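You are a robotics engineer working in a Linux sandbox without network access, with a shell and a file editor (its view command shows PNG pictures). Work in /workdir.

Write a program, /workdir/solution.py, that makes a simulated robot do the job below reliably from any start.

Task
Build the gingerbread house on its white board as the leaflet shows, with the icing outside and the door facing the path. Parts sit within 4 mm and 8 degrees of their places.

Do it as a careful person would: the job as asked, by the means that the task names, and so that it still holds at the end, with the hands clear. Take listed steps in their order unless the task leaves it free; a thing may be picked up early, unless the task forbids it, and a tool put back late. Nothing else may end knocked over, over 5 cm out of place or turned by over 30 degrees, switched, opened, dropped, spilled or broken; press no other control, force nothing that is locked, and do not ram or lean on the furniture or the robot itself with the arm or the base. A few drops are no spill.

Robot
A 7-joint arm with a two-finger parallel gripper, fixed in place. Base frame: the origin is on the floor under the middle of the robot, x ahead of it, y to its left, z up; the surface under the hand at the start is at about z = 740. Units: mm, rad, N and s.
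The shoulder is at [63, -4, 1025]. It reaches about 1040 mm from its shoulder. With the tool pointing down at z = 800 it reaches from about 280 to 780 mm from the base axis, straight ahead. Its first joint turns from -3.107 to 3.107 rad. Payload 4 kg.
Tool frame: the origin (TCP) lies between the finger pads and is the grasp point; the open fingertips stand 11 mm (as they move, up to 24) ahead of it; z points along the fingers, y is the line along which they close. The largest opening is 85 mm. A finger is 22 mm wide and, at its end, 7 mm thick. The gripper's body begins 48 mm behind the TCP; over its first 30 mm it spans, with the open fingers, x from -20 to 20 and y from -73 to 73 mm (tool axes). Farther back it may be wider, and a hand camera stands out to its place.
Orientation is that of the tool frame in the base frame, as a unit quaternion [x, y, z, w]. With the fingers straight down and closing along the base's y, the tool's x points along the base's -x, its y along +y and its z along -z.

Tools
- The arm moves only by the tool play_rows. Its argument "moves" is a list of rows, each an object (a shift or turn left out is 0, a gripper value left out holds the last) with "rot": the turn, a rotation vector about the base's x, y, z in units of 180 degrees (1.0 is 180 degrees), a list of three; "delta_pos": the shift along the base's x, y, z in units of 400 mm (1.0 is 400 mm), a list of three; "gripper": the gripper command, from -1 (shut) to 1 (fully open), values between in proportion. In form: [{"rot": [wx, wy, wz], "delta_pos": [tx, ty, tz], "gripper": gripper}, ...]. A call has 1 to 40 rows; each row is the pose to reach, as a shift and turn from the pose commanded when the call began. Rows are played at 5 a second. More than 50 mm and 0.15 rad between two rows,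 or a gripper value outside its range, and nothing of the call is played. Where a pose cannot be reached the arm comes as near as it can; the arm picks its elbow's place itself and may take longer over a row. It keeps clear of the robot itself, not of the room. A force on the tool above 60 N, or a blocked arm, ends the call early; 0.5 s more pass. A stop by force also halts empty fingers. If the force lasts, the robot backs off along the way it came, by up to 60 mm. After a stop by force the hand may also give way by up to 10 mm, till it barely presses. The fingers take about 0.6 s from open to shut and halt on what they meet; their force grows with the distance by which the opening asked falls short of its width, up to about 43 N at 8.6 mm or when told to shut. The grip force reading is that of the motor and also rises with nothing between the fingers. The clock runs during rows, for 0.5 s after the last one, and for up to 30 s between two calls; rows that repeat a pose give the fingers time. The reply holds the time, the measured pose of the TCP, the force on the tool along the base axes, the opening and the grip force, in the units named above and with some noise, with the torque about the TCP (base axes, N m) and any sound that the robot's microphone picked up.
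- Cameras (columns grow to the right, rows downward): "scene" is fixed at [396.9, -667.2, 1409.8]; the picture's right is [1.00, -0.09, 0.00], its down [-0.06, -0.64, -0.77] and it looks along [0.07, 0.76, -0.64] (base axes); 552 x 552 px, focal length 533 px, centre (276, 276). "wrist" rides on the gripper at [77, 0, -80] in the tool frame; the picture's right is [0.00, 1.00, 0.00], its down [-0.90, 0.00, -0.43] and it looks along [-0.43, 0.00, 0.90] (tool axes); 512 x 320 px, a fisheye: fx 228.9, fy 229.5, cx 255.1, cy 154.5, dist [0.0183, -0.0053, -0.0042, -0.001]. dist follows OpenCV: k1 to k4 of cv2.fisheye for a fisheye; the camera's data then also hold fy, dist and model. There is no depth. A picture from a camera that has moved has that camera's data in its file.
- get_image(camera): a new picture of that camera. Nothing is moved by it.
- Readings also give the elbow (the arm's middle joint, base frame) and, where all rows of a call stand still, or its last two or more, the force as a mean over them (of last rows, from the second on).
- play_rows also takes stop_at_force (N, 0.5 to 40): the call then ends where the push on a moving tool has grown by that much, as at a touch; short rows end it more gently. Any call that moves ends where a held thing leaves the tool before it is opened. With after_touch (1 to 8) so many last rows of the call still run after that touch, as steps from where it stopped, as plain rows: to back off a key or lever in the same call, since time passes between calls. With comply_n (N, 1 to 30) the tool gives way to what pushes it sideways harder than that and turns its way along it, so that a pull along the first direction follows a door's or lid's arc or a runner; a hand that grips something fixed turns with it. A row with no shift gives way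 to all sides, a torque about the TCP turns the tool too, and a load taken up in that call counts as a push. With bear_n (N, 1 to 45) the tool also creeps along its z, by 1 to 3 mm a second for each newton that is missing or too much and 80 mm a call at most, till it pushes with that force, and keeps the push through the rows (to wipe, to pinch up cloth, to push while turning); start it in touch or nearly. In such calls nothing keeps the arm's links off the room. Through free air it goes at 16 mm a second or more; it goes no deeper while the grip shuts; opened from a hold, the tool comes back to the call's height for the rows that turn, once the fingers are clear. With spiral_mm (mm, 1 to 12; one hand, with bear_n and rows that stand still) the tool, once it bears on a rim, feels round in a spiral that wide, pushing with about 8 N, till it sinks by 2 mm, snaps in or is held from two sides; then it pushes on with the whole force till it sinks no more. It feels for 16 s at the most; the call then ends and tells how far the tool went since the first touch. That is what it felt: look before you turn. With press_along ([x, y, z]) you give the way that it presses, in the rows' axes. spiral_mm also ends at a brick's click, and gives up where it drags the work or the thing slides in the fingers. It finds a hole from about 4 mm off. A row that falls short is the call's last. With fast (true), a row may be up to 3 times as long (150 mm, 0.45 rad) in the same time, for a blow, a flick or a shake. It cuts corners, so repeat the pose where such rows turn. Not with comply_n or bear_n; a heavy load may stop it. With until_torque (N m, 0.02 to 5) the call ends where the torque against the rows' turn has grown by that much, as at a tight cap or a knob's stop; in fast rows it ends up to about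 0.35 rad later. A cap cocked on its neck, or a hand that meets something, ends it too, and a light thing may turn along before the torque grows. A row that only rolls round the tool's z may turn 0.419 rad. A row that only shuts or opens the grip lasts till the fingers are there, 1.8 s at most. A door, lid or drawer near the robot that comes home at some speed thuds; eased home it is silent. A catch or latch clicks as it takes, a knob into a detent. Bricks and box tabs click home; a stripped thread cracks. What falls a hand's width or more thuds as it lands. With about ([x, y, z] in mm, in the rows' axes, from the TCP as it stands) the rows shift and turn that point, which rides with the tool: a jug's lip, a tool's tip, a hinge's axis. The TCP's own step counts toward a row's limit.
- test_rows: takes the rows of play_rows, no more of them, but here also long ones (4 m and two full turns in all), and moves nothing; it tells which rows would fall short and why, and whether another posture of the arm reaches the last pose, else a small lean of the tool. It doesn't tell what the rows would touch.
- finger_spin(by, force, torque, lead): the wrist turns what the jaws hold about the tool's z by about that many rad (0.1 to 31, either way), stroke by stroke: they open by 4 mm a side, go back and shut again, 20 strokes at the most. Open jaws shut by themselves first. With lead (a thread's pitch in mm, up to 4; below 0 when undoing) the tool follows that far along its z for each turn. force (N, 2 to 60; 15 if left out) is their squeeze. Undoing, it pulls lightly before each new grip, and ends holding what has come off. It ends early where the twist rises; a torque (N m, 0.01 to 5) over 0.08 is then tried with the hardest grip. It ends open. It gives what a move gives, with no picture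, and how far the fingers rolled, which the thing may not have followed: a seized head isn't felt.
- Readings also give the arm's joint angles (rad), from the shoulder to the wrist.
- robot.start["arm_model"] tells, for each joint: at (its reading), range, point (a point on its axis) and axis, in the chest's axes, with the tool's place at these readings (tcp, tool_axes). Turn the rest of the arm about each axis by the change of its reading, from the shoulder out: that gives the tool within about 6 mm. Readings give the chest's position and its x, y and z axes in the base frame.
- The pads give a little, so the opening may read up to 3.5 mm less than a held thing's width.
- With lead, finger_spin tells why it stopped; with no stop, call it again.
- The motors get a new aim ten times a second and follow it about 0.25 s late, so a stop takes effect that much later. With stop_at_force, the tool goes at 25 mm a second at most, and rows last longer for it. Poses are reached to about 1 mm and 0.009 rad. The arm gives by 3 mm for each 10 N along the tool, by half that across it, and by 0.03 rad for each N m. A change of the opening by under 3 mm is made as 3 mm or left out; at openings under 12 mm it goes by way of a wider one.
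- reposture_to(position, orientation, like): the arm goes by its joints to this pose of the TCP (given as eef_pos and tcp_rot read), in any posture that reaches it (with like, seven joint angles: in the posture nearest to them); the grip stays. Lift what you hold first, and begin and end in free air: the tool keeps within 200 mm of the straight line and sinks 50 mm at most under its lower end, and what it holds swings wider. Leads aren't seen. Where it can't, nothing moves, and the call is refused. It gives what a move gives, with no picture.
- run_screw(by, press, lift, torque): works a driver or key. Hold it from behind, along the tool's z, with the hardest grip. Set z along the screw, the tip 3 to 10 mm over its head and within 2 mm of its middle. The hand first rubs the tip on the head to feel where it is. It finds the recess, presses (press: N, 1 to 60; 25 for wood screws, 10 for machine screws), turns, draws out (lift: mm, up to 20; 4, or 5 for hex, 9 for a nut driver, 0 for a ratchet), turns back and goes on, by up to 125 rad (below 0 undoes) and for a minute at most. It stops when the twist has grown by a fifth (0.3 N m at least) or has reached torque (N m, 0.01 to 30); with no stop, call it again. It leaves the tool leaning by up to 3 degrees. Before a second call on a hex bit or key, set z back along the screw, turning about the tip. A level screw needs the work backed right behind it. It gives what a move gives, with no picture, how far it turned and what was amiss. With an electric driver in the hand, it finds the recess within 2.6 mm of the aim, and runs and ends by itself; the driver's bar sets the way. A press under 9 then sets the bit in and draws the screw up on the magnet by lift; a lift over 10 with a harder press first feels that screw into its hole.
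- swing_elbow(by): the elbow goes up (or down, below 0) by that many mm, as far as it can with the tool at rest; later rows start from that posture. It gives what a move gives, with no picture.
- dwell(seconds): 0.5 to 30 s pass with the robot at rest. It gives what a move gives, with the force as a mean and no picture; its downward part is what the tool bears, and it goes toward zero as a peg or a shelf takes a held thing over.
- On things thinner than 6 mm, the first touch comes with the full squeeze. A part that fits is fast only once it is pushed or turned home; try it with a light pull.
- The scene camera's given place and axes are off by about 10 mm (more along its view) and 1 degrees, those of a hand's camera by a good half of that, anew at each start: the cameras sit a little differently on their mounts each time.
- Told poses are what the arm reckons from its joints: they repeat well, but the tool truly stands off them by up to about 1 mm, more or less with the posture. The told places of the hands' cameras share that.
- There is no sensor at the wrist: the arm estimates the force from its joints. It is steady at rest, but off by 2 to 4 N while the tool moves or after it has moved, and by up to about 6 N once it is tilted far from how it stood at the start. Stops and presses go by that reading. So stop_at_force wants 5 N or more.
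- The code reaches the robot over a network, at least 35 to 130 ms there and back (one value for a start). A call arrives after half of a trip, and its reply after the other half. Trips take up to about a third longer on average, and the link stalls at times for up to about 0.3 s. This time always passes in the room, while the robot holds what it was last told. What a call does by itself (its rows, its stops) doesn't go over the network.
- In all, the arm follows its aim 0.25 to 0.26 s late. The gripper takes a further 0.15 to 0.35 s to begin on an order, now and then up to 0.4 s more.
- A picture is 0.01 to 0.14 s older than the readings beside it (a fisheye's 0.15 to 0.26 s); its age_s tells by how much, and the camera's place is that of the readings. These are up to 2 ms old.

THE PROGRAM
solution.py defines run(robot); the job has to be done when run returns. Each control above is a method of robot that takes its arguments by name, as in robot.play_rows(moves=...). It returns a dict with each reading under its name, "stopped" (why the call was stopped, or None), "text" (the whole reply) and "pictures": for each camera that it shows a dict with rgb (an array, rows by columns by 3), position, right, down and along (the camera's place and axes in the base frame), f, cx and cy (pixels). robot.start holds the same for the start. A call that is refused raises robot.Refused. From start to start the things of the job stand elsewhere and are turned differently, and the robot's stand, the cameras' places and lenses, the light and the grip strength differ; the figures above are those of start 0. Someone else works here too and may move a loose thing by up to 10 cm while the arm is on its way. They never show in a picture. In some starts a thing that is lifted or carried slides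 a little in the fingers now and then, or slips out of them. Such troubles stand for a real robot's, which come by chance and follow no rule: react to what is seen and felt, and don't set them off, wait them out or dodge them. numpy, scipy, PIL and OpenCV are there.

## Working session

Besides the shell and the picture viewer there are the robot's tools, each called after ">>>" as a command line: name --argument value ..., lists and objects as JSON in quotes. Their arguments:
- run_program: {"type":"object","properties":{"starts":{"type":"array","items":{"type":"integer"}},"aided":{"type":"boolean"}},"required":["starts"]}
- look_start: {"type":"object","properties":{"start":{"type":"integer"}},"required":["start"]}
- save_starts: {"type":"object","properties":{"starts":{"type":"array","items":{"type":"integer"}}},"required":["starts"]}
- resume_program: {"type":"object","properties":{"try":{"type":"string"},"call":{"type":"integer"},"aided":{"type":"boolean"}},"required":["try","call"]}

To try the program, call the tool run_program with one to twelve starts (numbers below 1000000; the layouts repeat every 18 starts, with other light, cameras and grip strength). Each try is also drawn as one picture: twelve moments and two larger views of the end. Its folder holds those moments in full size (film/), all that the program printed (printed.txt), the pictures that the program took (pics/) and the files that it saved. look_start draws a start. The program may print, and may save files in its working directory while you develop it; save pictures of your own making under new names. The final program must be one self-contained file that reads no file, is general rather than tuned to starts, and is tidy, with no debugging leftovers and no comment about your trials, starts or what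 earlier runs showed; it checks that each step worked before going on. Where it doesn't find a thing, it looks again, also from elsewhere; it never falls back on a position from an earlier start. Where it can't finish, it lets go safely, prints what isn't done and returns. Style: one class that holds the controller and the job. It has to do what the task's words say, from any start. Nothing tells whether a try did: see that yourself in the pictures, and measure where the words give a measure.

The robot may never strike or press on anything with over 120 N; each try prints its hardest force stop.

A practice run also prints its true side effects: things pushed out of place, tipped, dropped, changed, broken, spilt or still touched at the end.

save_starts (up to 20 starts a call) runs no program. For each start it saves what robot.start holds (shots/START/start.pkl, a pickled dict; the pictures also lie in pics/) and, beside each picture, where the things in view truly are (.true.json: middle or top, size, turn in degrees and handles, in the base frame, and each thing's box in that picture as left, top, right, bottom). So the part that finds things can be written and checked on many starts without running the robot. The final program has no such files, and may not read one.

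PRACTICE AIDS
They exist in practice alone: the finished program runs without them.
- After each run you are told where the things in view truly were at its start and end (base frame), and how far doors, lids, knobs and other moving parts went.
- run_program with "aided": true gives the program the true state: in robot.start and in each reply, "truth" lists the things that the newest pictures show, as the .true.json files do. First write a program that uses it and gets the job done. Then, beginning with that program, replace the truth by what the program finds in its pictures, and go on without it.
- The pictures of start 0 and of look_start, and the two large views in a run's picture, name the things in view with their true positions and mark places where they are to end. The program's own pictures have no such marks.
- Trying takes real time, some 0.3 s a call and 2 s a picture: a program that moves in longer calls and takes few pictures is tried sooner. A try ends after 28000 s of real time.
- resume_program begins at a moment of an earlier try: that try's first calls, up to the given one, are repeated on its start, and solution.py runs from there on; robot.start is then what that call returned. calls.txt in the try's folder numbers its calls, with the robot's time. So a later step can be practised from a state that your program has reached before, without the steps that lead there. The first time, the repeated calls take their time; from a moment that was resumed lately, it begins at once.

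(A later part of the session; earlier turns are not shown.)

```bash
cd /workdir && sed -n 420,900p ginger.py
```

```text
CAMERA = pose(77, 0, -80, roll=-25.48, yaw=90)
ROOF = pose(z=111.15, roll=40) @ pose(y=-44.05)

# The leaflet's steps: the part, its places on the board, and the side step that keeps it off its neighbours.
STEPS = [("window gable", [pose(0, 71.3, yaw=180)], 0),
         ("wall", [pose(51.4, 17.7, yaw=90), pose(-51.4, 17.7, yaw=-90)], 5),
         ("door gable", [pose(0, -35.4)], 6),
         ("roof", [pose(0, 18, yaw=90) @ ROOF, pose(0, 18, yaw=-90) @ ROOF], 0),
         ("chimney", [pose(0, 18, 94.7)], 0),
         ("tree", [pose(98.6, -54.7), pose(-98.6, -54.7)], 0),
         ("stick", [pose(35.9, -79.7, -10), pose(-35.9, -79.7, -10)], 0)]

# How each kind of part is handled, in mm and degrees.
# pivots: grasp points (x, z, price); yaws: ways of gripping; turns: ways of sitting in its place;
# gap, grip: the opening before and while it is held; depth: of the fingertips beyond the grasp point;
# foot: how deep it goes in; hover: how high the hand waits over it; spare: how far it may slide in the fingers;
# play, slack: spreads of its pose in a slot and in the fingers; upsets: wrong poses that it can rest in;
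# rims: grasps for when it lies (y, z, axis to close along, width, depth); edges: where a finger may get under it;
# stands, lies: how it can be set down loose.
ASKEW = [pose(z=6), pose(7, 0, 6.5, pitch=-8), pose(-7, 0, 6.5, pitch=8)]
PLATE = dict(yaws=(0, 180), turns=(0,), width=7, gap=26, grip=0, depth=12, foot=10, hover=45, spare=12, stands=[],
             play=[0.4, 0.4, 0.2, 0.8, 0.2, 0.3], slack=[0.7, 0.3, 0.3, 0.3, 0.5, 0.3])
GABLE = dict(PLATE, pivots=[(0, 90, 0)], rims=[(0, 91.5, 0, 79.6, 2.3)],
             upsets=[pose(roll=6.8), pose(roll=-6.8)] + ASKEW, edges=edge_frames(pose(z=32.5, roll=90), 55, 32.5))
KINDS = {
    "window gable": GABLE,
    "door gable": GABLE,
    "wall": dict(PLATE, gap=22, hover=40, upsets=ASKEW, rims=[(0, 26.5, 2, 73, 2.3)],
                 pivots=[(0, 50, 0), (0, 59, 10), (22, 57, 14), (-22, 57, 14), (33, 57, 20), (-33, 57, 20)],
                 stands=[pose(pitch=90), pose(pitch=-90)], edges=edge_frames(pose(z=31.5, roll=90), 49, 31.5)),
    "tree": dict(PLATE, pivots=[(0, 46, 0)], upsets=[pose(z=6)], rims=[(0, 23.3, 0, 36, 2.3)],
                 edges=edge_frames(pose(z=34, roll=90), 10, 16)),
    "roof": dict(pivots=[(0, 19.5, 0)], yaws=range(0, 360, 30), turns=(0,), width=18.4, gap=44, grip=13.5, depth=10,
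                 foot=12, hover=35, spare=4, play=[0.8, 0.8, 0.5, 1, 0.5, 0.5], slack=[1.5, 1.5, 1.5, 3, 3, 4],
                 upsets=[pose(z=6)], rims=[(-4.25, 3.5, 1, 79.5, 1.5)], stands=[pose()],
                 lies=[pose(roll=159.5), pose(roll=-159.5)], edges=edge_frames(pose(z=3.5), 70, 44)),
    "chimney": dict(pivots=[(0, 48, 0)], yaws=(0, 90, 180, 270), turns=(0, 180), width=19, gap=44, grip=0, depth=10,
                    foot=24, hover=35, spare=6, play=[1, 1.5, 0.5, 2, 2, 3], slack=[1, 0.5, 0.3, 1, 1, 1],
                    upsets=[pose(z=9), pose(z=18)], rims=[(0, 40, 0, 35, 6.5), (0, 40, 1, 18, 10)], stands=[pose()]),
    "stick": dict(pivots=[(0, 61.5, 0)], yaws=range(0, 360, 30), turns=range(0, 360, 30), width=17, gap=40, grip=13,
                  depth=9, foot=10, hover=35, spare=4, play=[0.4, 0.4, 0.2, 1.5, 1.5, 0],
                  slack=[0.4, 0.4, 0.3, 0.4, 0.4, 0], rims=[(0, 36, 0, 11, 5)], stands=[],
                  upsets=[pose(roll=6 + yaw % 60 / 5, yaw=yaw) @ pose(yaw=-yaw) for yaw in range(0, 360, 30)])}


class HouseBuilder:
    """Keeps a model of the table up to date from pictures, and moves the parts to their places."""

    def __init__(self, robot):
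        self.robot = robot
        self.hand = SimpleNamespace(name="hand", parent=None, local=None)
        self.pinch = SimpleNamespace(name="pinch", number=None, local=np.eye(4))
        self.eyes = {name: SimpleNamespace(name=name, local=np.eye(4), white=None) for name in ("scene", "wrist")}
        self.bias, self.opening, self.picture = np.zeros(3), 85.0, None
        self.things, self.origins, self.hand_shapes = [], {}, {}
        self.note(robot.start)
        self.board = self.add("board", board_shape(), BRIGHT, height=20, shifted=False)
        self.rack = self.add("rack", rack_shape(85), WOOD, height=16, shifted=False)
        self.tray = self.add("tray", rack_shape(90), WOOD, height=16)
        self.holders = self.tray, self.rack, self.board
        self.leaflet = self.add("leaflet", leaflet_shape(), WHITE, height=0)
        self.add("window gable", gable_shape(False), GINGER, self.rack, pose(0, 120))
        self.add("door gable", gable_shape(True), GINGER, self.rack, pose(0, 60))
        for y in (-60, 0):
            self.add("wall", wall_shape(), GINGER, self.rack, pose(0, y))
        for x in (-42, 42):
            self.add("tree", tree_shape(), GINGER, self.rack, pose(x, -120))
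        self.roofs = [self.add("roof", roof_shape(), GINGER, height=16) for _ in range(2)]
        self.chimney = self.add("chimney", chimney_shape(), GINGER, height=0)
        for x in (-60, 60):
            self.add("stick", stick_shape(), RED, self.tray, pose(x, 125, -10))
        self.parts = [thing for thing in self.things if thing.name in KINDS]

    # The model of the table

    def add(self, name, body, colour, parent=None, seat=None, **traits):
        """A thing's pose is local to its parent. A part has a seat there, and an anchor from which it is fitted."""
        thing = SimpleNamespace(name=name, number=len(self.things), shape=body, colour=colour, parent=parent,
                                local=seat, seat=seat, anchor=seat, lost=None, tumbled=False, sided=name != "stick",
                                **{"edges": [], "lies": [pose(roll=90), pose(roll=-90)], **KINDS.get(name, {})},
                                **traits)
        self.things.append(thing)
        return thing

    def where(self, thing, picture=None):
        """A thing's pose in the base frame, now or at the time of a picture; None if it isn't known."""
        if thing is None:
            return np.eye(4)
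        if thing is self.hand and picture is not None:
            return picture.tool @ np.diag([1, 1 - self.pinch.local[1, 3] / 100, 1, 1])
        frame = self.where(thing.parent, picture)
        return None if frame is None or thing.local is None else frame @ thing.local

    def settle(self, part, holder, seat):
        """Notes that a part rests at a seat of a holder, or of the table."""
        if holder is self.tray and part.name == "roof":
            holder, seat = None, self.tray.local @ seat
        part.parent, part.local, part.seat, part.anchor = holder, seat, seat, seat

    def misplaced(self, part):
        change = offset(part.seat, part.anchor)
        return change[2] > 3.5 or np.linalg.norm(change[3:5]) > np.radians(3)

    def family(self, thing):
        return [thing] + [kin for other in self.things if other.parent is thing for kin in self.family(other)]

    def held(self):
        return next((part for part in self.parts if part.parent is self.hand), None)

    def hand_at(self, gap, fingers_only=False):
        key = int(round(gap)), fingers_only
        if key not in self.hand_shapes:
            self.hand_shapes[key] = hand_shape(*key)
        return self.hand_shapes[key]

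    def obstacles(self, *left_out):
        return np.vstack([np.zeros((0, 3))] + [
            placed(self.where(thing), thing.shape.cloud) for thing in self.things
            if self.where(thing) is not None and thing.parent is not self.hand and thing not in left_out])

    def clearance(self, part):
        """How far a loose part is from the table or the nearest other thing, negative if it is inside."""
        points = placed(part.local, part.shape.cloud)
        return min(points[:, 2].min() - TABLE,
                   *(gap_to(thing.shape, placed(np.linalg.inv(self.where(thing)), points)) for thing in self.things
                     if thing is not part and self.where(thing) is not None))

    def bodies(self, tool, gap, load):
        return [(self.hand_at(gap), tool)] + ([(load.shape, tool @ load.local)] if load else [])

    def underside(self, tool, gap, load):
        return min(placed(frame, body.corners)[:, 2].min() for body, frame in self.bodies(tool, gap, load))

    def room(self, tool, points, gap, load=None):
        """The least distance of the hand, and of a part that it holds, from the table and the points."""
        gaps = [gap_to(body, placed(np.linalg.inv(frame), points)) for body, frame in self.bodies(tool, gap, load)]
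        return min(self.underside(tool, gap, load) - TABLE, *gaps)

    # Seeing

    def look(self, camera="wrist"):
        return self.develop(camera, self.robot.get_image(camera=camera)["pictures"][camera])

    def develop(self, camera, data):
        told = pose(*data["position"])
        told[:3, :3] = Rotation.from_matrix(np.array([data["right"], data["down"], data["along"]]).T).as_matrix()
        if camera == "wrist":
            tool = told @ np.linalg.inv(CAMERA)
            self.bias += 0.4 * (tool - self.hand.local)[:3, 3]
            self.hand.local = tool
        picture = SimpleNamespace(
            eye=self.eyes[camera], told=told, tool=self.hand.local, gap=self.reply["finger_gap"],
            rgb=np.asarray(data["rgb"], np.float32), centre=np.array([data["cx"], data["cy"]]),
            focal=np.array([data["f"], data.get("fy", data["f"])]),
            dist=np.r_[np.array(data["dist"])[::-1], 1] if "dist" in data else None)
        if picture.eye.white is None:
            pixels = project(picture, np.array(box(np.arange(380, 760, 8), np.arange(-300, 440, 8), [TABLE])))
            colours = sampled(picture.rgb, pixels[in_view(picture, pixels)][None])[0]
            picture.eye.white = np.median(colours[colours[:, 2] >= np.median(colours[:, 2])], axis=0)
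        picture.rgb = picture.rgb / picture.eye.white
        picture.maps = likenesses(picture.rgb)
        return picture

    def expect(self, picture, pixels, only=None):
        """What some pixels should show: distance, colour, surface normal and the thing's number."""
        origin, rays = sight(picture, pixels)
        distance = (TABLE - origin[2]) / np.minimum(rays[:, 2], -1e-3)
        colour, owner = np.full(len(rays), PLAIN), np.full(len(rays), -1)
        normal = np.tile(VERTICAL, (len(rays), 1))
        bodies = [(thing.number, thing.shape, self.where(thing, picture)) for thing in only or self.things]
        if only is None:
            bodies.append((-1, self.hand_at(picture.gap, picture.eye.name == "wrist"), picture.tool))
        for number, body, frame in bodies:
            if frame is not None:
                inverse = np.linalg.inv(frame)
                hit = cast(body, placed(inverse, origin), rays @ inverse[:3, :3].T)
                nearer = hit[0] < distance
                distance[nearer], colour[nearer], owner[nearer] = hit[0][nearer], hit[1][nearer], number
                normal[nearer] = hit[2][nearer] @ frame[:3, :3].T
        return SimpleNamespace(distance=distance, colour=colour, normal=normal, owner=owner,
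                               points=origin + rays * distance[:, None])

    def marks(self, picture, things, reach):
        """Dots on the things' visible edges and icing lines, each with the picture's answer across it."""
        dots, owners, icing = [], [], []
        for thing in things:
            frame, own = self.where(thing, picture), np.vstack([thing.shape.edges, thing.shape.icing])
            dots.append(np.c_[placed(frame, own[:, :3]), own[:, 3:] @ frame[:3, :3].T])
            owners += [thing.number] * len(own)
            icing += [False] * len(thing.shape.edges) + [True] * len(thing.shape.icing)
        dots, owners, icing = np.vstack(dots), np.array(owners), np.array(icing)
        pixels = project(picture, dots[:, :3])
        dots, owners, icing, pixels = (a[in_view(picture, pixels, 5)] for a in (dots, owners, icing, pixels))
        along = (project(picture, dots[:, :3] + dots[:, 3:] * 0.01) - pixels) / 0.01
        across = unit(along)[:, ::-1] * [1, -1]
        rays = dots[:, :3] - (picture.told @ picture.eye.local)[:3, 3]
        distance = np.linalg.norm(rays, axis=1)
        grain = distance / picture.focal[0]
        seen = self.expect(picture, np.vstack([pixels + across * s for s in (-1.3, -0.02, 0.02, 1.3)]))
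        depth, colour, normal = (np.array(np.split(a, 4)) for a in (seen.distance, seen.colour, seen.normal))
        same = colour[:-1] == colour[1:]
        even = same & ((normal[:-1] * normal[1:]).sum(2) > 0.85)
        border, crease = same[0] & ~same[1] & same[2], even[0] & same[1] & ~even[1] & even[2] & ~icing
        facing = np.abs((normal[1] * unit(rays)).sum(1)) > 0.3
        keep = np.flatnonzero(
            (np.abs(depth[1:3] - distance).min(0) < np.where(icing, 3, 1)) & (colour != HIDDEN).all(0)
            & (np.linalg.norm(along, axis=1) * grain > 0.25) & np.where(icing, facing, border | crease))
        if not len(keep):
            return None
        faint = (np.isin(colour[1:3], (WHITE, PLAIN, BRIGHT)).all(0) & ~icing
                 & ((colour[1:3] == WHITE).any(0) | crease))
        points, owners, icing, pixels, across, grain, crease, faint = (
            a[keep] for a in (dots[:, :3], owners, icing, pixels, across, grain, crease, faint))
        steps = np.arange(-reach - 3, reach + 3.01, 0.5)
        line = pixels[:, None] + across[:, None] * steps[:, None]
        profile = sum(sampled(picture.rgb, line + across[:, None, ::-1] * [s, -s]) for s in (-0.8, 0, 0.8)) / 3
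        slope = gaussian_filter1d(profile, 1.4, axis=1, order=1) * 2
        contrast = unit(TINTS[colour[2, keep]] - TINTS[colour[1, keep]])
        answer = np.where(crease[:, None], np.linalg.norm(slope, axis=2), (slope * contrast[:, None]).sum(2))
        halves = np.clip(2.4 / grain, 2, 6).astype(int)
        for half in set(halves[icing]):
            lines = icing & (halves == half)
            climb = gaussian_filter1d(profile[lines, :, 2], half / 2, order=1) * 2
            answer[lines] = np.sqrt(np.roll(climb, half, 1).clip(0) * np.roll(-climb, -half, 1).clip(0))
        answer = (answer.clip(0) * in_view(picture, line, 1))[:, 4:-4]
        before, top, after = answer[:, :-2], answer[:, 1:-1], answer[:, 2:]
        peak = (top > before) & (top >= after) & (top > 0.015)
        return SimpleNamespace(
            picture=picture, points=points, owners=owners, pixels=pixels, across=across, icing=icing,
            trust=np.where(faint, 0.15, np.where(crease, 0.3, 1.0)), leeway=np.maximum(1, 0.6 / grain),
            spot=steps[5:-5] + 0.25 * (before - after) / np.where(peak, before - 2 * top + after, -1),
            merit=peak * top ** 3 / (top ** 2 + 0.04 ** 2) / (answer.max(1, keepdims=True) + 1e-9))

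    def levers(self, marks, item):
        """How far each mark moves across itself, in pixels, for a step in each freedom of a thing or camera."""
        pull = np.stack([((project(marks.picture, marks.points + 0.01 * axis) - marks.pixels) * marks.across).sum(1)
< truncated lines 237-256 >
...ee]
        numbers = {kin.number for item, _ in free for kin in self.family(item) if item.name not in self.eyes}
        if free[0][0].name in self.eyes:
            numbers |= {thing.number for thing in self.things if thing is not self.leaflet}
        things = [thing for thing in self.things if thing.number in numbers and self.where(thing) is not None]
        for reach in reaches:
            found = [marks for marks in (self.marks(picture, things, reach) for picture in pictures) if marks]
            if not found:
                return [0.0] * len(free)
            levers = np.block([[self.levers(marks, item) for item, _ in free] for marks in found]) * spreads
            spot, merit, trust, leeway = (np.concatenate([getattr(marks, key) for marks in found])
                                          for key in ("spot", "merit", "trust", "leeway"))
            drift = np.concatenate([offset(origin, item.local) for origin, (item, _) in zip(origins, free)]) / spreads
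            change = np.zeros(len(spreads))
            for width in np.geomspace(reach * 0.7, max(0.45, reach / 6), 10):
                share = merit * np.exp(-0.5 * ((spot - (levers @ change)[:, None]) / width) ** 2)
                share /= share.sum(1, keepdims=True) + 0.15
                weight = share.sum(1) * trust / max(width, 0.6) ** 2
                aim = (share * spot).sum(1) / (share.sum(1) + 1e-9)
                change = np.linalg.solve(levers.T @ (levers * weight[:, None]) + np.eye(len(spreads)),
                                         levers.T @ (weight * aim) - drift)
            for (item, _), step in zip(free, (change * spreads).reshape(-1, 6)):
                item.local = item.local @ nudge(step)
        met = (merit * (np.abs(spot - (levers @ change)[:, None]) < leeway[:, None])).max(1) > 0.2
        return [met @ (trust * own) / max(trust @ own, 15) for own in levers.reshape(len(met), -1, 6).any(2).T]

    def probe(self, picture, thing, alone):
        """Points that should show the thing's colours, or lie just beside it, with their colours and weights."""
        family = self.family(thing)
        points = np.vstack([placed(self.where(kin, picture), kin.shape.probes[::1 if kin is thing else 3])
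                            for kin in family])
        pixels = project(picture, points)
        seen = self.expect(picture, pixels, family if alone else None)
        own = np.isin(seen.owner, [kin.number for kin in family])
        beside = ~own & (seen.colour != thing.colour) & (thing.colour != WHITE)
        keep = (own | beside) & (seen.colour != HIDDEN) & (alone | in_view(picture, pixels))
        points, colours = np.where(own[:, None], seen.points, points)[keep], np.where(own, seen.colour, PLAIN)[keep]
        weights = np.bincount(colours, minlength=1)[colours] ** -0.5
        return points, colours, weights / (weights.sum() + 1e-9)

    def colour_maps(self, picture, thing):
        maps = picture.maps.copy()
        maps[..., PLAIN] = (1 - maps[..., thing.colour]) * (0.5 + 0.5 * maps[..., [WHITE, WOOD]].max(2))
        return maps

    def likeness(self, picture, thing):
        """How well the picture's colours bear out where the thing is thought to be, from 0 to 1."""
        points, colours, weights = self.probe(picture, thing, False)
        column, row = project(picture, points).round().astype(int).T
        return self.colour_maps(picture, thing)[row, column, colours] @ weights * min((colours != PLAIN).sum() / 40, 1)

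    def unexplained(self, picture, thing):
        """Colour maps in which to look for a thing, with what the other things account for toned down."""
        before, thing.local = thing.local, None
        maps = self.colour_maps(picture, thing)
        grid = np.stack(np.meshgrid(np.arange(0, maps.shape[1], 2.0), np.arange(0, maps.shape[0], 2.0)), -1)
        seen = self.expect(picture, grid.reshape(-1, 2))
        known = np.where(thing.tumbled & (seen.owner == self.leaflet.number), INK, seen.colour).reshape(grid.shape[:2])
        known = np.where(in_view(picture, grid, 0), known, HIDDEN).repeat(2, 0).repeat(2, 1)
        for colour in (GINGER, RED, GREEN, INK, WOOD):
            taken = np.isin(known, (GINGER, RED, INK, WOOD) if colour == INK else (colour, INK))
            maps[cv2.dilate(taken.astype(np.uint8), np.ones((3, 3))) > 0, colour] *= 0.3
        maps[known == HIDDEN] = 0.35
        thing.local = before
        return maps

    def candidates(self, picture, maps, thing, rest, centre, span, count):
        """The poses, within a span of a centre, at which the thing best fits the picture's colours."""
        cell = np.clip(thing.shape.radius / 35, 2.5, 4)
        inner = (np.array(span) / cell).astype(int)
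        border = int((thing.shape.radius + np.linalg.norm(thing.shape.centre) + 20) / cell)
        xs, ys = (centre[k] + cell * np.arange(-inner[k] - border, inner[k] + border + 1) for k in (0, 1))
        pixels, layers, found, apart = {}, {}, [], max(12, thing.shape.radius / 6)
        yaws = (-130, -50) if thing is self.leaflet else (0, 360)
        for yaw in np.arange(*yaws, min(np.degrees(11 / thing.shape.radius), 15)):
            thing.local = pose(centre[0], centre[1], yaw=yaw) @ rest
            score = np.zeros(2 * inner + 1, np.float32)
            for point, colour, weight in zip(*self.probe(picture, thing, True)):
                storey = round((point[2] - rest[2, 3]) / (2 * cell))
                if storey not in pixels:
                    plane = np.stack(np.broadcast_arrays(xs[:, None], ys, rest[2, 3] + storey * 2 * cell), -1)
                    pixels[storey] = project(picture, plane).astype(np.float32)
                if (storey, colour) not in layers:
                    layers[storey, colour] = cv2.GaussianBlur(cv2.remap(
                        maps[..., colour], pixels[storey], None, cv2.INTER_LINEAR, borderValue=0.35), (0, 0), 0.6)
                i, j = np.clip(((point[:2] - centre[:2]) / cell).round().astype(int) + border, 0, 2 * border)
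                score += np.float32(weight) * layers[storey, colour][i:i + score.shape[0], j:j + score.shape[1]]
            for _ in range(3):
                i, j = np.unravel_index(score.argmax(), score.shape)
                found.append((score[i, j], pose(xs[i + border], ys[j + border], yaw=yaw) @ rest))
                score[max(i - 8, 0):i + 9, max(j - 8, 0):j + 9] = 0
        best = []
        for _, frame in sorted(found, key=lambda entry: -entry[0]):
            if len(best) < count and not any(near(frame, other, apart, 23) for other in best):
                best.append(frame)
        return best

    def spread(self, thing):
        """How far a loose thing may be from where it is thought to be: it gets moved along what it rests on."""
        if thing.tumbled:
            up = np.abs(thing.local[2, :3])
            return np.r_[0.5 + 6 * np.sqrt(1.001 - up ** 2), (0.2 if thing.sided else 2) + 5 * up]
        return SPREADS.get(thing.name, [8, 8, 1, 0.1, 0.1, 5])

    def support(self, pictures, part, others):
        """The share of a part's marks that the pictures bear out, of those that would tell other poses from its own."""
        motions, met, total = np.array([offset(part.anchor, other) for other in others]).T, 0, 0
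        for marks in filter(None, (self.marks(picture, [part], 2) for picture in pictures)):
            weight = marks.trust * np.minimum((self.levers(marks, part) @ motions / 4) ** 2, 1).mean(1)
            met += weight @ (marks.merit * np.exp(-0.5 * (marks.spot / marks.leeway[:, None] / 0.8) ** 2)).max(1)
            total += weight.sum()
        return met / (total + 1) if total > (2 if part.parent is self.hand else 7) else np.nan

    def choose(self, pictures, part, others, spread, *extra):
        """Moves a part's anchor to one of some other poses, if the pictures clearly speak for that."""
        trials, before = [], [item.local for item, _ in extra]
        for start in [part.anchor] + others:
            part.local = start
            self.fit(pictures, [(part, np.hypot(spread, ASTRAY) if trials else spread), *extra],
                     (7, 4, 2) if part.name == "roof" else (5, 3, 2))
            trials.append((self.support(pictures, part, others), part.local))
            for (item, _), local in zip(extra, before):
                item.local = local
            if not trials[0][0] < 0.6:
                break
        share, local = max(trials, key=lambda trial: np.nan_to_num(trial[0]))
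        moved = share > max(trials[0][0] + 0.2, 0.42) and np.isfinite(trials[0][0])
        moved |= part.parent is self.hand and share > 0.55 and np.linalg.norm(offset(part.anchor, local)[[0, 2]]) > 2.5
        self.say("choose", part, [trial[0] for trial in trials], moved, offset(part.anchor, local))
        part.local = part.anchor = local if moved else part.anchor

    def review(self, pictures, part):
        """Finds how a part stands in its seat: it may lean, or not be right down."""
        self.choose(pictures, part, [part.seat @ upset for upset in [np.eye(4)] + part.upsets], part.play)
        if rise(part.seat, part.anchor) < -1.5:
            part.local = part.anchor = part.seat

    def present(self, part):
        """Tells whether the last picture, and one from the side, show a part at its seat."""
        pictures = [self.picture] + self.side_view()
        for other in self.family(part.parent)[1:]:
            self.review(pictures, other)
        share, likeness = self.fit([self.picture], [(part, part.play)], (5, 3, 2))[0], self.likeness(self.picture, part)
        self.say("present", part, share, likeness, offset(part.seat, part.local))
        points, colours, _ = self.probe(self.picture, part, False)
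        column, row = project(self.picture, points[colours == RED]).round().astype(int).T
        part.local = part.anchor
        coloured = part.name != "stick" or self.picture.maps[row, column, RED].sum() > 20
        return share > 0.5 and share + likeness > 1.1 and coloured

    def track(self, picture, thing, side=()):
        """Refines the pose of a loose thing and its parts; if the picture doesn't show it there, says so."""
        family = self.family(thing)
        before = [(kin.local, kin.anchor) for kin in family]
        if thing.name not in KINDS:
            thing.local = levelled(thing.local, (thing.local[2, 3] + TABLE + thing.height) / 2)
        share = self.fit([picture, *side], [(thing, self.spread(thing))], (8, 4, 2))[0]
        for part in family[1:] if share > 0.3 else []:
            anchor, upsets = part.anchor, [part.seat @ upset for upset in part.upsets]
            if self.misplaced(part) or self.support([picture], part, upsets) < 0.35:
                self.review([picture], part)
            if part.anchor is not anchor:
                share = self.fit([picture], [(thing, self.spread(thing))], (4, 2))[0]
        likeness = max(self.likeness(view, thing) for view in (picture, *side))
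        self.say("track", thing, share, likeness, offset(before[0][0], thing.local))
        outlined = share > 0.5 or (thing.tumbled and share + likeness > 1.2)
        if (outlined or likeness > 0.93) and (likeness > 0.35 or share > 0.85) and share + likeness > 1.05:
            return True
        for kin, poses in zip(family, before):
            kin.local, kin.anchor = poses
        return False

    def side_view(self):
        """A picture of the scene camera, lined up with the things on the table; none if that fails."""
        picture, eye = self.look("scene"), self.eyes["scene"]
        for spread, reaches in (([2, 2, 2, 0.1, 0.1, 0.1], (3, 2)), ([10, 10, 15, 1, 1, 1], (24, 14, 8, 4, 2, 2))):
            share = self.fit([picture], [(eye, spread)], reaches)[0]
            self.say("side", share, eye.local)
            if share > 0.62:
                return [picture]
            eye.local = np.eye(4)
        return []

    def check_hold(self, part):
        """Finds how a part lies in the fingers; it may have slid, and swung if it is held off its middle."""
        fall, spread = unit(-self.picture.tool[2, :3] * [1, 0, 1]), np.array(part.grasp.slack)
        self.pinch.local = pose(y=0.33 * max(self.reply["gripper_force"], 0) ** (2 / 3))
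        pinch, pads = (self.pinch, [0, 1, 0, 0, 0, 0]), part.grasp.pads
        if part.lifted:
            lever = np.cross(placed(part.anchor, part.shape.centre) - pads[:3, 3], fall)[1]
            slides = [pose(*fall * length) @ pads @ pose(pitch=turn) @ np.linalg.inv(pads) @ part.anchor
                      for length in (4, 8, 13, 19, 26) for turn in {0, 7 * np.sign(lever) * (abs(lever) > 15)}]
            slides += [] if near(part.gripped, part.anchor, 1, 1) else [part.gripped]
            before = np.linalg.inv(pads) @ part.anchor
            self.choose([self.picture] + self.side_view(), part, slides, spread + 0.5 * (spread > 0), pinch)
            slide = offset(pads, part.anchor @ np.linalg.inv(before))
            part.local = part.anchor = pads @ nudge(slide * (1 if part.name == "roof" else FLAT_SLIDE)) @ before
            spread[:3] = np.hypot(spread[:3] / 2, 1.5 * fall @ part.anchor[:3, :3])
        self.fit([self.picture], [(part, spread), pinch], (7, 4, 2) if part.name == "roof" else (5, 3, 2))

    def check(self, loose):
        """Takes a picture; tells whether a held part is still held, and a loose thing still in its place."""
        self.picture, part = self.look(), self.held()
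        if part and self.reply["finger_gap"] < part.grasp.width - 3.3:
            self.say("dropped", part)
            part.lost = placed(self.where(part), part.shape.centre)
            part.parent = part.local = None
            return False
        unclear = loose and (loose.tumbled or loose is self.chimney
                             or (self.probe(self.picture, loose, False)[1] != PLAIN).sum() < 40)
        found = loose is None or self.track(self.picture, loose, self.side_view() if unclear else [])
        if part:
            self.check_hold(part)
        return found

    def search(self, picture, thing, centre, span, doubt=1):
        """Looks for a loose thing in a picture, and puts it at the best place if that is sure."""
        before, trials, maps = thing.local, [], self.unexplained(picture, thing)
        for frame in self.candidates(picture, maps, thing, pose(z=TABLE + thing.height), centre, span, 6):
            thing.local, spread = frame, self.spread(thing)
            spread[2] = max(spread[2], doubt)
            share = self.fit([picture], [(thing, spread)], (7, 4, 2))[0]
            points, colours, weights = self.probe(picture, thing, True)
            column, row = np.clip(project(picture, points).round().astype(int), 0, np.array(maps.shape[1::-1]) - 1).T
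            likeness = np.where(in_view(picture, project(picture, points)), maps[row, column, colours], 0.35) @ weights
            trials.append((share, likeness, thing.local))
```

```bash
cd /workdir && sed -n 900,1330p ginger.py
```

```text
            trials.append((share, likeness, thing.local))
        share, likeness, frame = max(trials, key=lambda trial: trial[0] + trial[1])
        self.say("search", thing, share, likeness, frame)
        sure = min(share - SURE.get(thing.name, 0.6), likeness - 0.45) > max(0.6 - likeness, 0)
        thing.local = frame if sure else before
        return sure

    def say(self, *words):
        pass

    def hidden(self, part, camera):
        """The share of a part that other things hide from a camera."""
        points, behind = placed(self.where(part), part.shape.probes[::10]), False
        for thing in self.things:
            if thing is not part and self.where(thing) is not None:
                ends = placed(np.linalg.inv(self.where(thing)), np.vstack([camera[:3, 3], points]))
                behind |= cast(thing.shape, ends[0], ends[1:] - ends[0])[0] < 1
        return np.mean(behind)

    def viewpoint(self, spot, height, roll=None, subject=None):
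        """Takes the wrist camera to where it sees a spot on the table, and a part there, from some height."""
        options, roll = [], self.reply["joint angles"][6] if roll is None else roll
        for yaw, tilt in itertools.product(range(0, 360, 15), (0, -15, -30, 15)):
            tool = pose(yaw=yaw) @ pose(pitch=tilt) @ DOWN
            camera = tool @ CAMERA
            tool[:3, 3] = np.r_[spot[:2], TABLE] + camera[:3, 2] * height / camera[2, 2] - camera[:3, 3]
            if np.isfinite(strain(tool)) and (self.leaflet.local is not None or tool[0, 3] < 640):
                price = strain(tool) + 15 * abs(arm_joints(tool)[6] - roll) + abs(tilt + 10) / 2
                options.append((price + (150 * self.hidden(subject, tool @ CAMERA) if subject else 0), tool))
        points = self.obstacles()
        for _, tool in sorted(options, key=lambda option: option[0]):
            if self.room(tool, points, self.reply["finger_gap"], self.held()) > 30:
                return self.travel(tool)
        return False

    def find(self, thing, doubt=1):
        """Looks for a loose thing that isn't where it was thought to be: near there first, then all over."""
        if thing.tumbled:
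            return self.rummage(thing, placed(thing.local, thing.shape.centre))
        stack = [other for other in self.roofs + [self.tray]
                 if other.parent is None and other.local is not None and not other.tumbled]

        def views():
            if thing.local is not None:
                yield thing.local[:2, 3], 330
            yield from ((np.array(spot), 400) for spot in SURVEY)
            before = thing.local
            if self.search(self.look("scene"), thing, np.array(SURVEY[0]), (350, 550), 12):
                spot, thing.local = thing.local[:2, 3], before
                yield from ((spot, height) for height in (330, 250))

        for spot, height in views():
            self.viewpoint(spot, height)
            picture = self.look()
            group = [thing]
            if thing in stack:
                group = [other for other in stack if other is thing or not self.track(picture, other)]
            if thing in self.search_all(picture, group, spot, doubt):
                return picture
            if thing.local is not None and self.track(picture, thing):
                return picture
        if thing.name in KINDS and thing.local is not None:
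            return self.rummage(thing, thing.local[:3, 3])
        raise RuntimeError(f"the {thing.name} is nowhere to be seen")

    def rummage(self, part, lost):
        """Looks for a part that may lie in any way, from several sides: where it was lost, and then elsewhere."""
        part.parent, part.tumbled, pictures = None, True, []
        for spot, rolls in [(lost, (1.1, -1.1)), (lost, (2.4, 0))] + [(spot, (1.1, -1.1)) for spot in SURVEY]:
            part.local = None
            for roll in np.array(rolls) * np.copysign(1, self.reply["joint angles"][6]):
                if self.viewpoint(np.array(spot), 290, roll):
                    self.set_opening(85)
                    pictures = pictures[-3:] + [self.look()]
            for holder in self.holders if pictures else ():
                self.track(pictures[-1], holder)
            if pictures and self.search_tumbled(pictures + self.side_view(), part, np.array(spot[:2])):
                return pictures[-1]
        raise RuntimeError(f"the {part.name} has fallen and is nowhere to be seen")

    def traces(self, picture, part):
        """Where a picture speaks for a part (1: its colours where nothing else has them) or against it (-1)."""
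        maps = self.unexplained(picture, part)
        shown = maps[..., np.intersect1d(part.shape.colours, (GINGER, RED, GREEN))].max(2)
        filled = cv2.morphologyEx(np.maximum(shown, maps[..., RED]), cv2.MORPH_CLOSE, np.ones((15, 15)))
        return ramp(shown, 0.3, 0.6) - ramp(filled, 0.3, 0)

    def silhouettes(self, cover, part, spot):
        """Poses near a spot in which a part covers its traces, the best first; it tends to lie square to a holder."""
        cell = np.clip(part.shape.radius / 14, 3.5, 5)
        border, inner, storeys = (int(length / cell) + 1 for length in (part.shape.radius, 130, 70))
        steps, heights = cell * np.arange(-inner - border, inner + border + 1), cell * np.arange(storeys + 2 * border)
        xs, ys = np.meshgrid(spot[0] + steps, spot[1] + steps, indexing="ij")
        grid = np.stack(np.broadcast_arrays(xs, ys, TABLE + heights[:, None, None]), -1)
        field, found, width = np.array([cover(storey) for storey in grid], np.float32), [], 2 * inner + 1
        holder = min(self.board.local, self.rack.local, key=lambda frame: np.linalg.norm(frame[:2, 3] - spot))
        for roll, yaw in itertools.product(np.arange(0, 181, 22.5), range(0, 360, 15)):
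            for spin in np.arange(0, 360, 360 / max(4 * round(4 * np.sin(np.radians(roll))) * part.sided, 1)):
                rest = resting(part.shape, holder @ pose(roll=roll, yaw=yaw) @ pose(yaw=spin), 0)
                cells = (placed(rest, part.shape.tinted) / cell).round().astype(int) + [border, border, 0]
                score = sum(field[k:k + storeys, i:i + width, j:j + width] for i, j, k in cells) / len(cells)
                score[heights[:storeys] > 23] -= 0.15
                square = part.sided and spin % 180 == 0 and yaw % 90 == 0
                for _ in range(3 if square else 1):
                    k, i, j = np.unravel_index(score.argmax(), score.shape)
                    found.append((score[k, i, j] + 0.2 * square, pose(*grid[k, i + border, j + border]) @ rest))
                    score[:, max(i - 2, 0):i + 3, max(j - 2, 0):j + 3] = -1
        return [frame for _, frame in sorted(found, key=lambda entry: -entry[0])]

    def search_tumbled(self, pictures, part, spot):
        """Looks for a part in every attitude, and puts it at the pose that all the pictures bear out, if any."""
        freedom, traces = np.r_[np.ones(5), part.sided], [self.traces(picture, part) for picture in pictures]

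        def cover(points):
            tables = [project(picture, points) for picture in pictures]
            return np.mean([sampled(trace, table) * in_view(picture, table)
                            for picture, trace, table in zip(pictures, traces, tables)], 0)

        def weigh(frame, reaches=(4, 3, 2, 2), leeway=3.5):
            part.local = frame
            share = self.fit(pictures, [(part, 12 * freedom)], reaches)[0]
            likeness = np.mean(sorted(self.likeness(picture, part) for picture in pictures)[-2:])
            covered = cover(placed(part.local, part.shape.tinted)[None]).mean()
            adrift = max(abs(self.clearance(part)) / leeway - 1, 0)
            return share + likeness + min(covered, 0.4) - 0.7 * adrift, share, covered, part.local

        def ranked(trials):
            return sorted(trials, key=lambda trial: -trial[0])

        rough = ranked(weigh(frame, (7, 4, 2), 8) for frame in self.silhouettes(cover, part, spot)[:120])
        trials, middle = ranked(weigh(trial[-1]) for trial in rough[:16]), pose(*part.shape.centre)
        shifts = [pose(*step * sign) for step in 6 * np.diag(freedom) for sign in (1, -1)]
        for changes in ([pose(roll=180), pose(pitch=180), pose(yaw=180)], shifts, shifts):
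            best = trials[0][-1] @ middle
            trials = ranked(trials + [weigh(best @ change @ np.linalg.inv(middle)) for change in changes])
        merit, share, covered, best = trials[0]
        distinct = part.shape.radius > 55 or covered > 0.5
        sure = covered > 0.15 and min(share - 0.7, merit - 1.84) > -0.08 * distinct
        best = max([best, best @ pose(yaw=180)], key=functools.partial(self.evidence, pictures, part))
        part.local = best if sure else None
        self.say("tumbled", part, part.local, merit, share, best)
        return sure

    def evidence(self, pictures, part, frame):
        """How many of a loose part's marks the pictures show where some pose has them, less those they don't."""
        part.local, evidence = frame, 0
        for marks in filter(None, (self.marks(picture, [part], 2) for picture in pictures)):
            met = (marks.merit * (np.abs(marks.spot) < marks.leeway[:, None])).max(1) > 0.2
            evidence += (met - 0.45) @ marks.trust
        self.say("iced", part, frame, evidence)
        return evidence

    def search_all(self, picture, things, spot, doubt):
        """Looks for things that may have been moved together, and returns those that were found."""
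        before = [thing.local for thing in things]
        for thing in things:
            thing.local = None
        found = [thing for thing in things if self.search(picture, thing, spot, (280, 280), doubt)]
        for thing, local in zip(things, before):
            if thing.local is None:
                thing.local = local
        return found

    def calibrate(self, overview):
        """Finds how the wrist camera really sits, from views of the board with the hand turned about."""
        eye = self.eyes["wrist"]
        for _ in range(4):
            pictures, middle = [overview], self.board.local[:2, 3]
            self.board.local = levelled(self.board.local, TABLE + self.board.height)
            side = np.sign(self.reply["joint angles"][6])
            for height, roll, shift in ((270, 1.8, (-30, 50)), (230, 0, (-60, 0)), (230, -1.8, (-30, -50))):
                if not self.viewpoint(middle + shift, height, roll * side):
                    continue
                pictures.append(self.look())
                others, self.things = self.things, [self.board]
                self.fit(pictures, [(eye, [5, 5, 8, 0.7, 0.7, 0.7]), (self.board, [10, 10, 0, 0, 0, 3])],
                         (20, 12, 6, 3, 2))
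                shares = [self.fit([picture], [(eye, [0] * 6)], (2,))[0] for picture in pictures]
                self.things = others
                self.say("calibrate", eye, shares, eye.local, self.board.local)
                if min(shares) < 0.65:
                    break
            else:
                if len(pictures) > 2:
                    return pictures
            eye.local = np.eye(4)
            overview = self.find(self.board, 12)
        raise RuntimeError("the wrist camera's views of the board don't agree")

    def survey(self):
        """Finds the board and the leaflet, calibrates the wrist camera, and then finds all the rest."""
        self.develop("wrist", self.robot.start["pictures"]["wrist"])
        self.eyes["wrist"].white = None
        overview = self.find(self.board, 12)
        if not self.search(overview, self.leaflet, np.array([820, 100]), (150, 300), 12):
            self.find(self.leaflet, 12)
        pictures = self.calibrate(overview)
        self.fit(pictures, [(self.leaflet, self.spread(self.leaflet))], (8, 4, 2))
        loose = self.roofs + [self.tray, self.chimney, self.rack]
        for spot in SURVEY[1:]:
            if self.viewpoint(spot, 400):
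                pictures.append(self.look())
                for thing in loose:
                    if thing.local is None and (thing is self.rack) == (spot is SURVEY[2]):
                        self.search(pictures[-1], thing, np.array(spot), (330, 260))
        for thing in loose:
            if thing.local is None:
                pictures.append(self.find(thing))
        eye = self.eyes["wrist"]
        self.fit(pictures, [(eye, [2, 2, 2, 0.4, 0.4, 0.4])]
                 + [(thing, self.spread(thing)) for thing in loose + [self.board]], (4, 3, 2))
        self.say("survey", eye.local)

    # Moving

    def note(self, reply):
        self.reply = reply
        self.hand.local = pose(*reply["eef_pos"] + self.bias)
        self.hand.local[:3, :3] = Rotation.from_quat(reply["tcp_rot"]).as_matrix()

    def play(self, poses, **guard):
        """Takes the tool through some poses; tells whether it got to the last one without a stop.

        A guarded move that ends bearing on something takes its push off again.
        """
        arrived = True
        for first in range(0, len(poses), 40):
            here, batch = self.hand.local, poses[first:first + 40]
            rows = [{"delta_pos": ((goal[:3, 3] - here[:3, 3]) / 400).tolist(),
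                     "rot": (Rotation.from_matrix(goal[:3, :3] @ here[:3, :3].T).as_rotvec() / np.pi).tolist(),
                     "gripper": 2 * self.opening / 85 - 1} for goal in batch]
            self.note(self.robot.play_rows(moves=rows, **guard))
            lag = offset(self.hand.local, batch[-1])
            if self.reply["stopped"] or not near(self.hand.local, batch[-1], 8, 3):
                self.say("short", self.reply["stopped"], self.reply["force"], lag)
                arrived = False
            if "stop_at_force" in guard and not self.reply["stopped"] and np.linalg.norm(lag[:3]) > 2:
                self.say("relax", self.reply["force"], lag)
                self.play([self.hand.local @ nudge(-lag)] * 3)
            if not arrived:
                break
        return arrived

    def move(self, goal, step=20, **guard):
        return self.play(straight(self.hand.local, goal, step) + [goal], **guard)

    def lower(self):
        """Lowers the hand till it, or what it holds, touches something."""
        height = self.underside(self.hand.local, self.reply["finger_gap"], self.held()) - TABLE
        self.move(pose(z=-height) @ self.hand.local, 4, stop_at_force=6)

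    def set_opening(self, opening):
        if opening != self.opening:
            self.opening = opening
            self.play([self.hand.local] * 6)

    def route(self, goal):
        """A clear way to a tool pose, high enough for things that get moved: up, across and down, or else None."""
        start, points, gap, load = self.hand.local, self.obstacles(), self.reply["finger_gap"], self.held()
        ends = [(tool[:3, 3], self.room(tool, points, gap, load)) for tool in (start, goal)]
        floor = self.obstacles(self.leaflet)[:, 2].max(initial=TABLE) + 10
        if np.linalg.norm((goal - start)[:2, 3]) < 60:
            floor = TABLE

        def clear(poses, margin, growth):
            return all(self.room(tool, points, gap, load)
                       > min([margin] + [room - 2 + growth * np.linalg.norm(tool[:3, 3] - end) for end, room in ends])
                       for tool in poses[::4] + poses)

        def lifts(tool, aside):
            found = [tool]
            for lifted in (raised(pose(*aside) @ tool, height) for height in range(30, 241, 30)):
                if arm_joints(lifted) is None or not clear(straight(found[-1], lifted, 10), 3, 0):
                    break
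                found.append(lifted)
            return [(30 * k + 4 * max(floor - self.underside(lifted, gap, load), 0), found[:k + 1])
                    for k, lifted in enumerate(found) if arm_joints(lifted) is not None]

        for asides in ([(0, 0)], [(0, 0)] + arc(0, 0, 20, end=315, count=8)):
            columns = (max((lifts(tool, aside) for aside in asides), key=lambda column: len(column[:5]))
                       for tool in (start, goal))
            pairs = sorted(itertools.product(*columns), key=lambda pair: pair[0][0] + pair[1][0])
            for margin, drawn_in, ((_, up), (_, down)) in itertools.product((22, 10), (0, 0.4, 0.8), pairs):
                crossing = [arm_joints(up[-1]), arm_joints(down[-1])]
                crossing[0][6] = np.unwrap([self.reply["joint angles"][6], crossing[0][6]])[1]
                if drawn_in:
                    crossing.insert(1, np.mean(crossing, 0) + drawn_in * np.array([0, -0.8, 0, 0.8, 0, 0, 0]))
                if crossing[1][3] < 2.4 and clear(swing(crossing, 3), margin, margin / 100):
                    return [[tool for a, b in zip(leg[:-1], leg[1:]) for tool in straight(a, b, 36)]
                            for leg in (up + up[-1:] + swing(crossing), down[::-1])]
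        return None

    def unwind(self):
        """Brings the arm, in short hops well above the table, back into the posture for which ways are planned."""
        rest = pose(480, 0, 1050, yaw=90 if self.hand.local[1, 0] < 0 else -90) @ DOWN
        self.play(sum(self.route(rest) or [], []))
        start, end = self.reply["joint angles"], arm_joints(rest)
        stations = np.linspace(start, end, int(np.abs(end - start).max() / 0.25) + 2)[1:]
        tools, points = tool_poses(stations), self.obstacles()
        self.say("unwind", self.hand.local, self.reply["joint angles"], tools[:, 2, 3].min())
        if all(tool[2, 3] > 980 and self.room(tool, points, 85, self.held()) > 30 for tool in tools):
            with contextlib.suppress(self.robot.Refused):
                for joints, tool in zip(stations, tools):
                    self.note(self.robot.reposture_to(
                        position=tool[:3, 3].tolist(), like=joints.tolist(),
                        orientation=Rotation.from_matrix(tool[:3, :3]).as_quat().tolist()))
        self.say("unwound", self.hand.local, self.reply["joint angles"])

    def travel(self, goal, halt=False):
        """Goes to a tool pose, or with halt only as far as the last way down; tells whether it got there."""
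        for attempt in range(3):
            if attempt == 2 or (self.reply["joint angles"][5] < 0 and not near(self.hand.local, goal, 200, 30)):
                self.unwind()
            legs = self.route(goal)
            if legs is None:
                self.say("no route", self.hand.local, goal)
                return False
            way = legs[0] if halt else legs[0] + legs[1]
            if self.play(way + way[-1:] * 2):
                return True
            if self.reply["stopped"]:
                return False
        return False

    def approach(self, loose, aim):
        """Comes down to a pose beside a loose thing in stages, and follows the thing in a picture at each."""
        for stage in range(4):
            arrived = self.travel(aim(), halt=stage == 0)
            if not self.check(loose) or not arrived:
                return False
            if near(self.hand.local, aim(), 4, 4):
                return True
        return False

    # Planning

    def grasps(self, part):
        """Tool poses in the part's axes, each with its openings and a price for being awkward."""
        tilts = [(tilt, 0) for tilt in range(-60, 61, 10)]
        if part.name == "stick":
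            tilts += itertools.product((-10, 0, 10), (-15, 15))
        for (x, z, price), yaw, (tilt, lean) in itertools.product(part.pivots, part.yaws, tilts):
            extra, ahead, price = 0, 0, price + abs(tilt) * 0.5 + tilt ** 2 / 100 + 5 * abs(lean)
            if part.name == "roof":
                ahead = 0.12 * tilt - 6.6 * np.sign(tilt)
                z = 9 + 11 * abs(np.sin(np.radians(tilt))) + part.depth * np.cos(np.radians(tilt))
                price += 12 * abs(np.cos(np.radians(yaw))) + 15 * (abs(tilt) > 40)
            if part.name == "chimney" and yaw % 180:
                extra, price = 17, price + 15
            pads, attitude = pose(z=FINGERTIP - part.depth), pose(ahead, roll=lean, pitch=tilt) @ DOWN
            yield SimpleNamespace(
                tool=pose(x, 0, z, yaw=yaw) @ attitude @ np.linalg.inv(pads), pads=pads,
                price=price, gap=part.gap + extra, grip=part.grip, width=part.width, release=part.width + 11 + extra,
                hover=part.hover, spare=part.spare, slack=part.slack, rim=False, entry=None)

    def rim_grasps(self, part, source):
        """Grasps for a fallen part: the fingers' corners go down beside it, nearly to what it lies or leans on."""
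        steep = source[2, 2] > 0.7
        tilts = [30, -30, 45, -45, 60, -60] + [0] * (part.name != "roof") + [75, -75, 88, -88] * int(steep)
        up = source[:3, 1] * np.sign(source[2, 1]) if steep else VERTICAL
        for (y, z, axis, width, depth), side, tilt in itertools.product(part.rims, (1, -1), tilts):
            across = source[:3, axis] * side
            if abs(across[2]) < 0.6:
                down, tool = unit(across * (across @ up) - up), pose(*placed(source, np.array([0, y, z])))
                tool[:3, :3] = np.c_[np.cross(across, down), across, down]
                corner = np.array([-11 * np.sign(tilt), 0, fingertip(width)])
                held = tool @ pose(z=depth, pitch=tilt) @ pose(*-corner)
                yield SimpleNamespace(
                    tool=np.linalg.inv(source) @ held, pads=pose(*offset(held, tool)[:3]), price=70 + abs(tilt) / 4,
                    gap=min(width + 22, 85), grip=width - 4 if part.grip else 0, width=width if part.grip else 7,
                    release=min(max(width + 11, 30), 85), hover=70, spare=LIFT,
                    slack=[0.8] * 5 + [0.8 * part.sided], rim=True, entry=None)

    def options(self, part, source, targets):
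        """The grasps with which the arm can both take a part and set it at one of the targets, the easiest first."""
        found, fallen = [], source[2, 2] < (0.98 if part.width == 7 and part.parent is None else 0.7)
        for grasp in itertools.chain(self.grasps(part), self.rim_grasps(part, source) if fallen else ()):
            price = grasp.price + max(strain(above(source, z) @ grasp.tool) for z in (0, grasp.hover)) / 2
            for number, target in enumerate(targets if np.isfinite(price) else []):
                total = price + max(strain(above(target, z) @ grasp.tool) for z in (0, part.foot + 25))
                camera_beneath = (target @ grasp.tool)[2, 0] < -0.93
                if np.isfinite(total) and not camera_beneath:
                    roll = arm_joints(target @ grasp.tool)[6] - arm_joints(source @ grasp.tool)[6]
                    found.append(SimpleNamespace(**dict(vars(grasp), price=total + 1.5 * abs(roll), target=number)))
        return sorted(found, key=lambda grasp: grasp.price)

    def plan(self, part, targets, source=None, margin=ROOMY):
        """The easiest such grasp that also keeps the hand off everything else, or None."""
        source, points = self.where(part) if source is None else source, self.obstacles(part)
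        for grasp in self.options(part, source, targets):
            if margin == TIGHT and not grasp.rim:
                grasp.gap = grasp.release - 3
            ends = (targets[grasp.target], grasp.release, ROOMY), (source, grasp.gap, margin)
            if all(self.room(above(frame, z) @ grasp.tool, points, gap) > least
                   for z in (6 * grasp.rim, 20, 40) for frame, gap, least in ends):
                return grasp
        return None

    def targets(self, part, holder, seat):
        return [self.where(holder) @ seat @ pose(yaw=turn) for turn in part.turns]

    def easiest(self, parts, places):
        """The part and place to go on with, a fallen part first, such that its twin has an easy way too."""
        prices = [[getattr(self.plan(part, self.targets(part, self.board, place)), "price", 500) for place in places]
                  for part in parts]
        order = min(itertools.permutations(range(len(parts))),
                    key=lambda order: sum(prices[i][j] for i, j in enumerate(order)))
        first = min(range(len(parts)), key=lambda i: (not parts[i].tumbled, prices[i][order[i]]))
        return parts[first], places[order[first]]

    def shifts(self, holder, part, place):
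        """Poses of a holder, a little way off and clear of the other things, that bring a part within reach."""
        before, others, found = holder.local, self.obstacles(*self.family(holder)), []
        margin = min(8, gap_to(holder.shape, placed(np.linalg.inv(before), others)) - 1)
        for heading, length, turn in itertools.product(range(90, 271, 30), (20, 40), range(-20, 21, 10)):
            holder.local = pose(*pose(yaw=heading)[:2, 0] * length) @ before @ pose(yaw=turn)
            if all(gap_to(holder.shape, placed(np.linalg.inv(frame), others)) > margin
                   for frame in straight(before, holder.local, 15)):
                for grasp in self.options(part, self.where(part), self.targets(part, self.board, place))[:1]:
                    found.append((grasp.price + abs(turn) / 2 + length / 5, holder.local))
        holder.local = before
        return [goal for _, goal in sorted(found, key=lambda entry: entry[0])]

    def well_inside(self, spot):
        """Whether a spot lies safely away from the table's edges."""
        front = min(placed(holder.local, holder.shape.corners)[:, 0].min() for holder in self.holders)
        return max(front + 60, 440) <= spot[0] < 840 and -330 <= spot[1] <= 480

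    def free_spots(self, part, radius, count=8):
        """Some spots with that much room for a part: on the holders, and on the table away from its edge."""
        def free(spots, *left_out):
```

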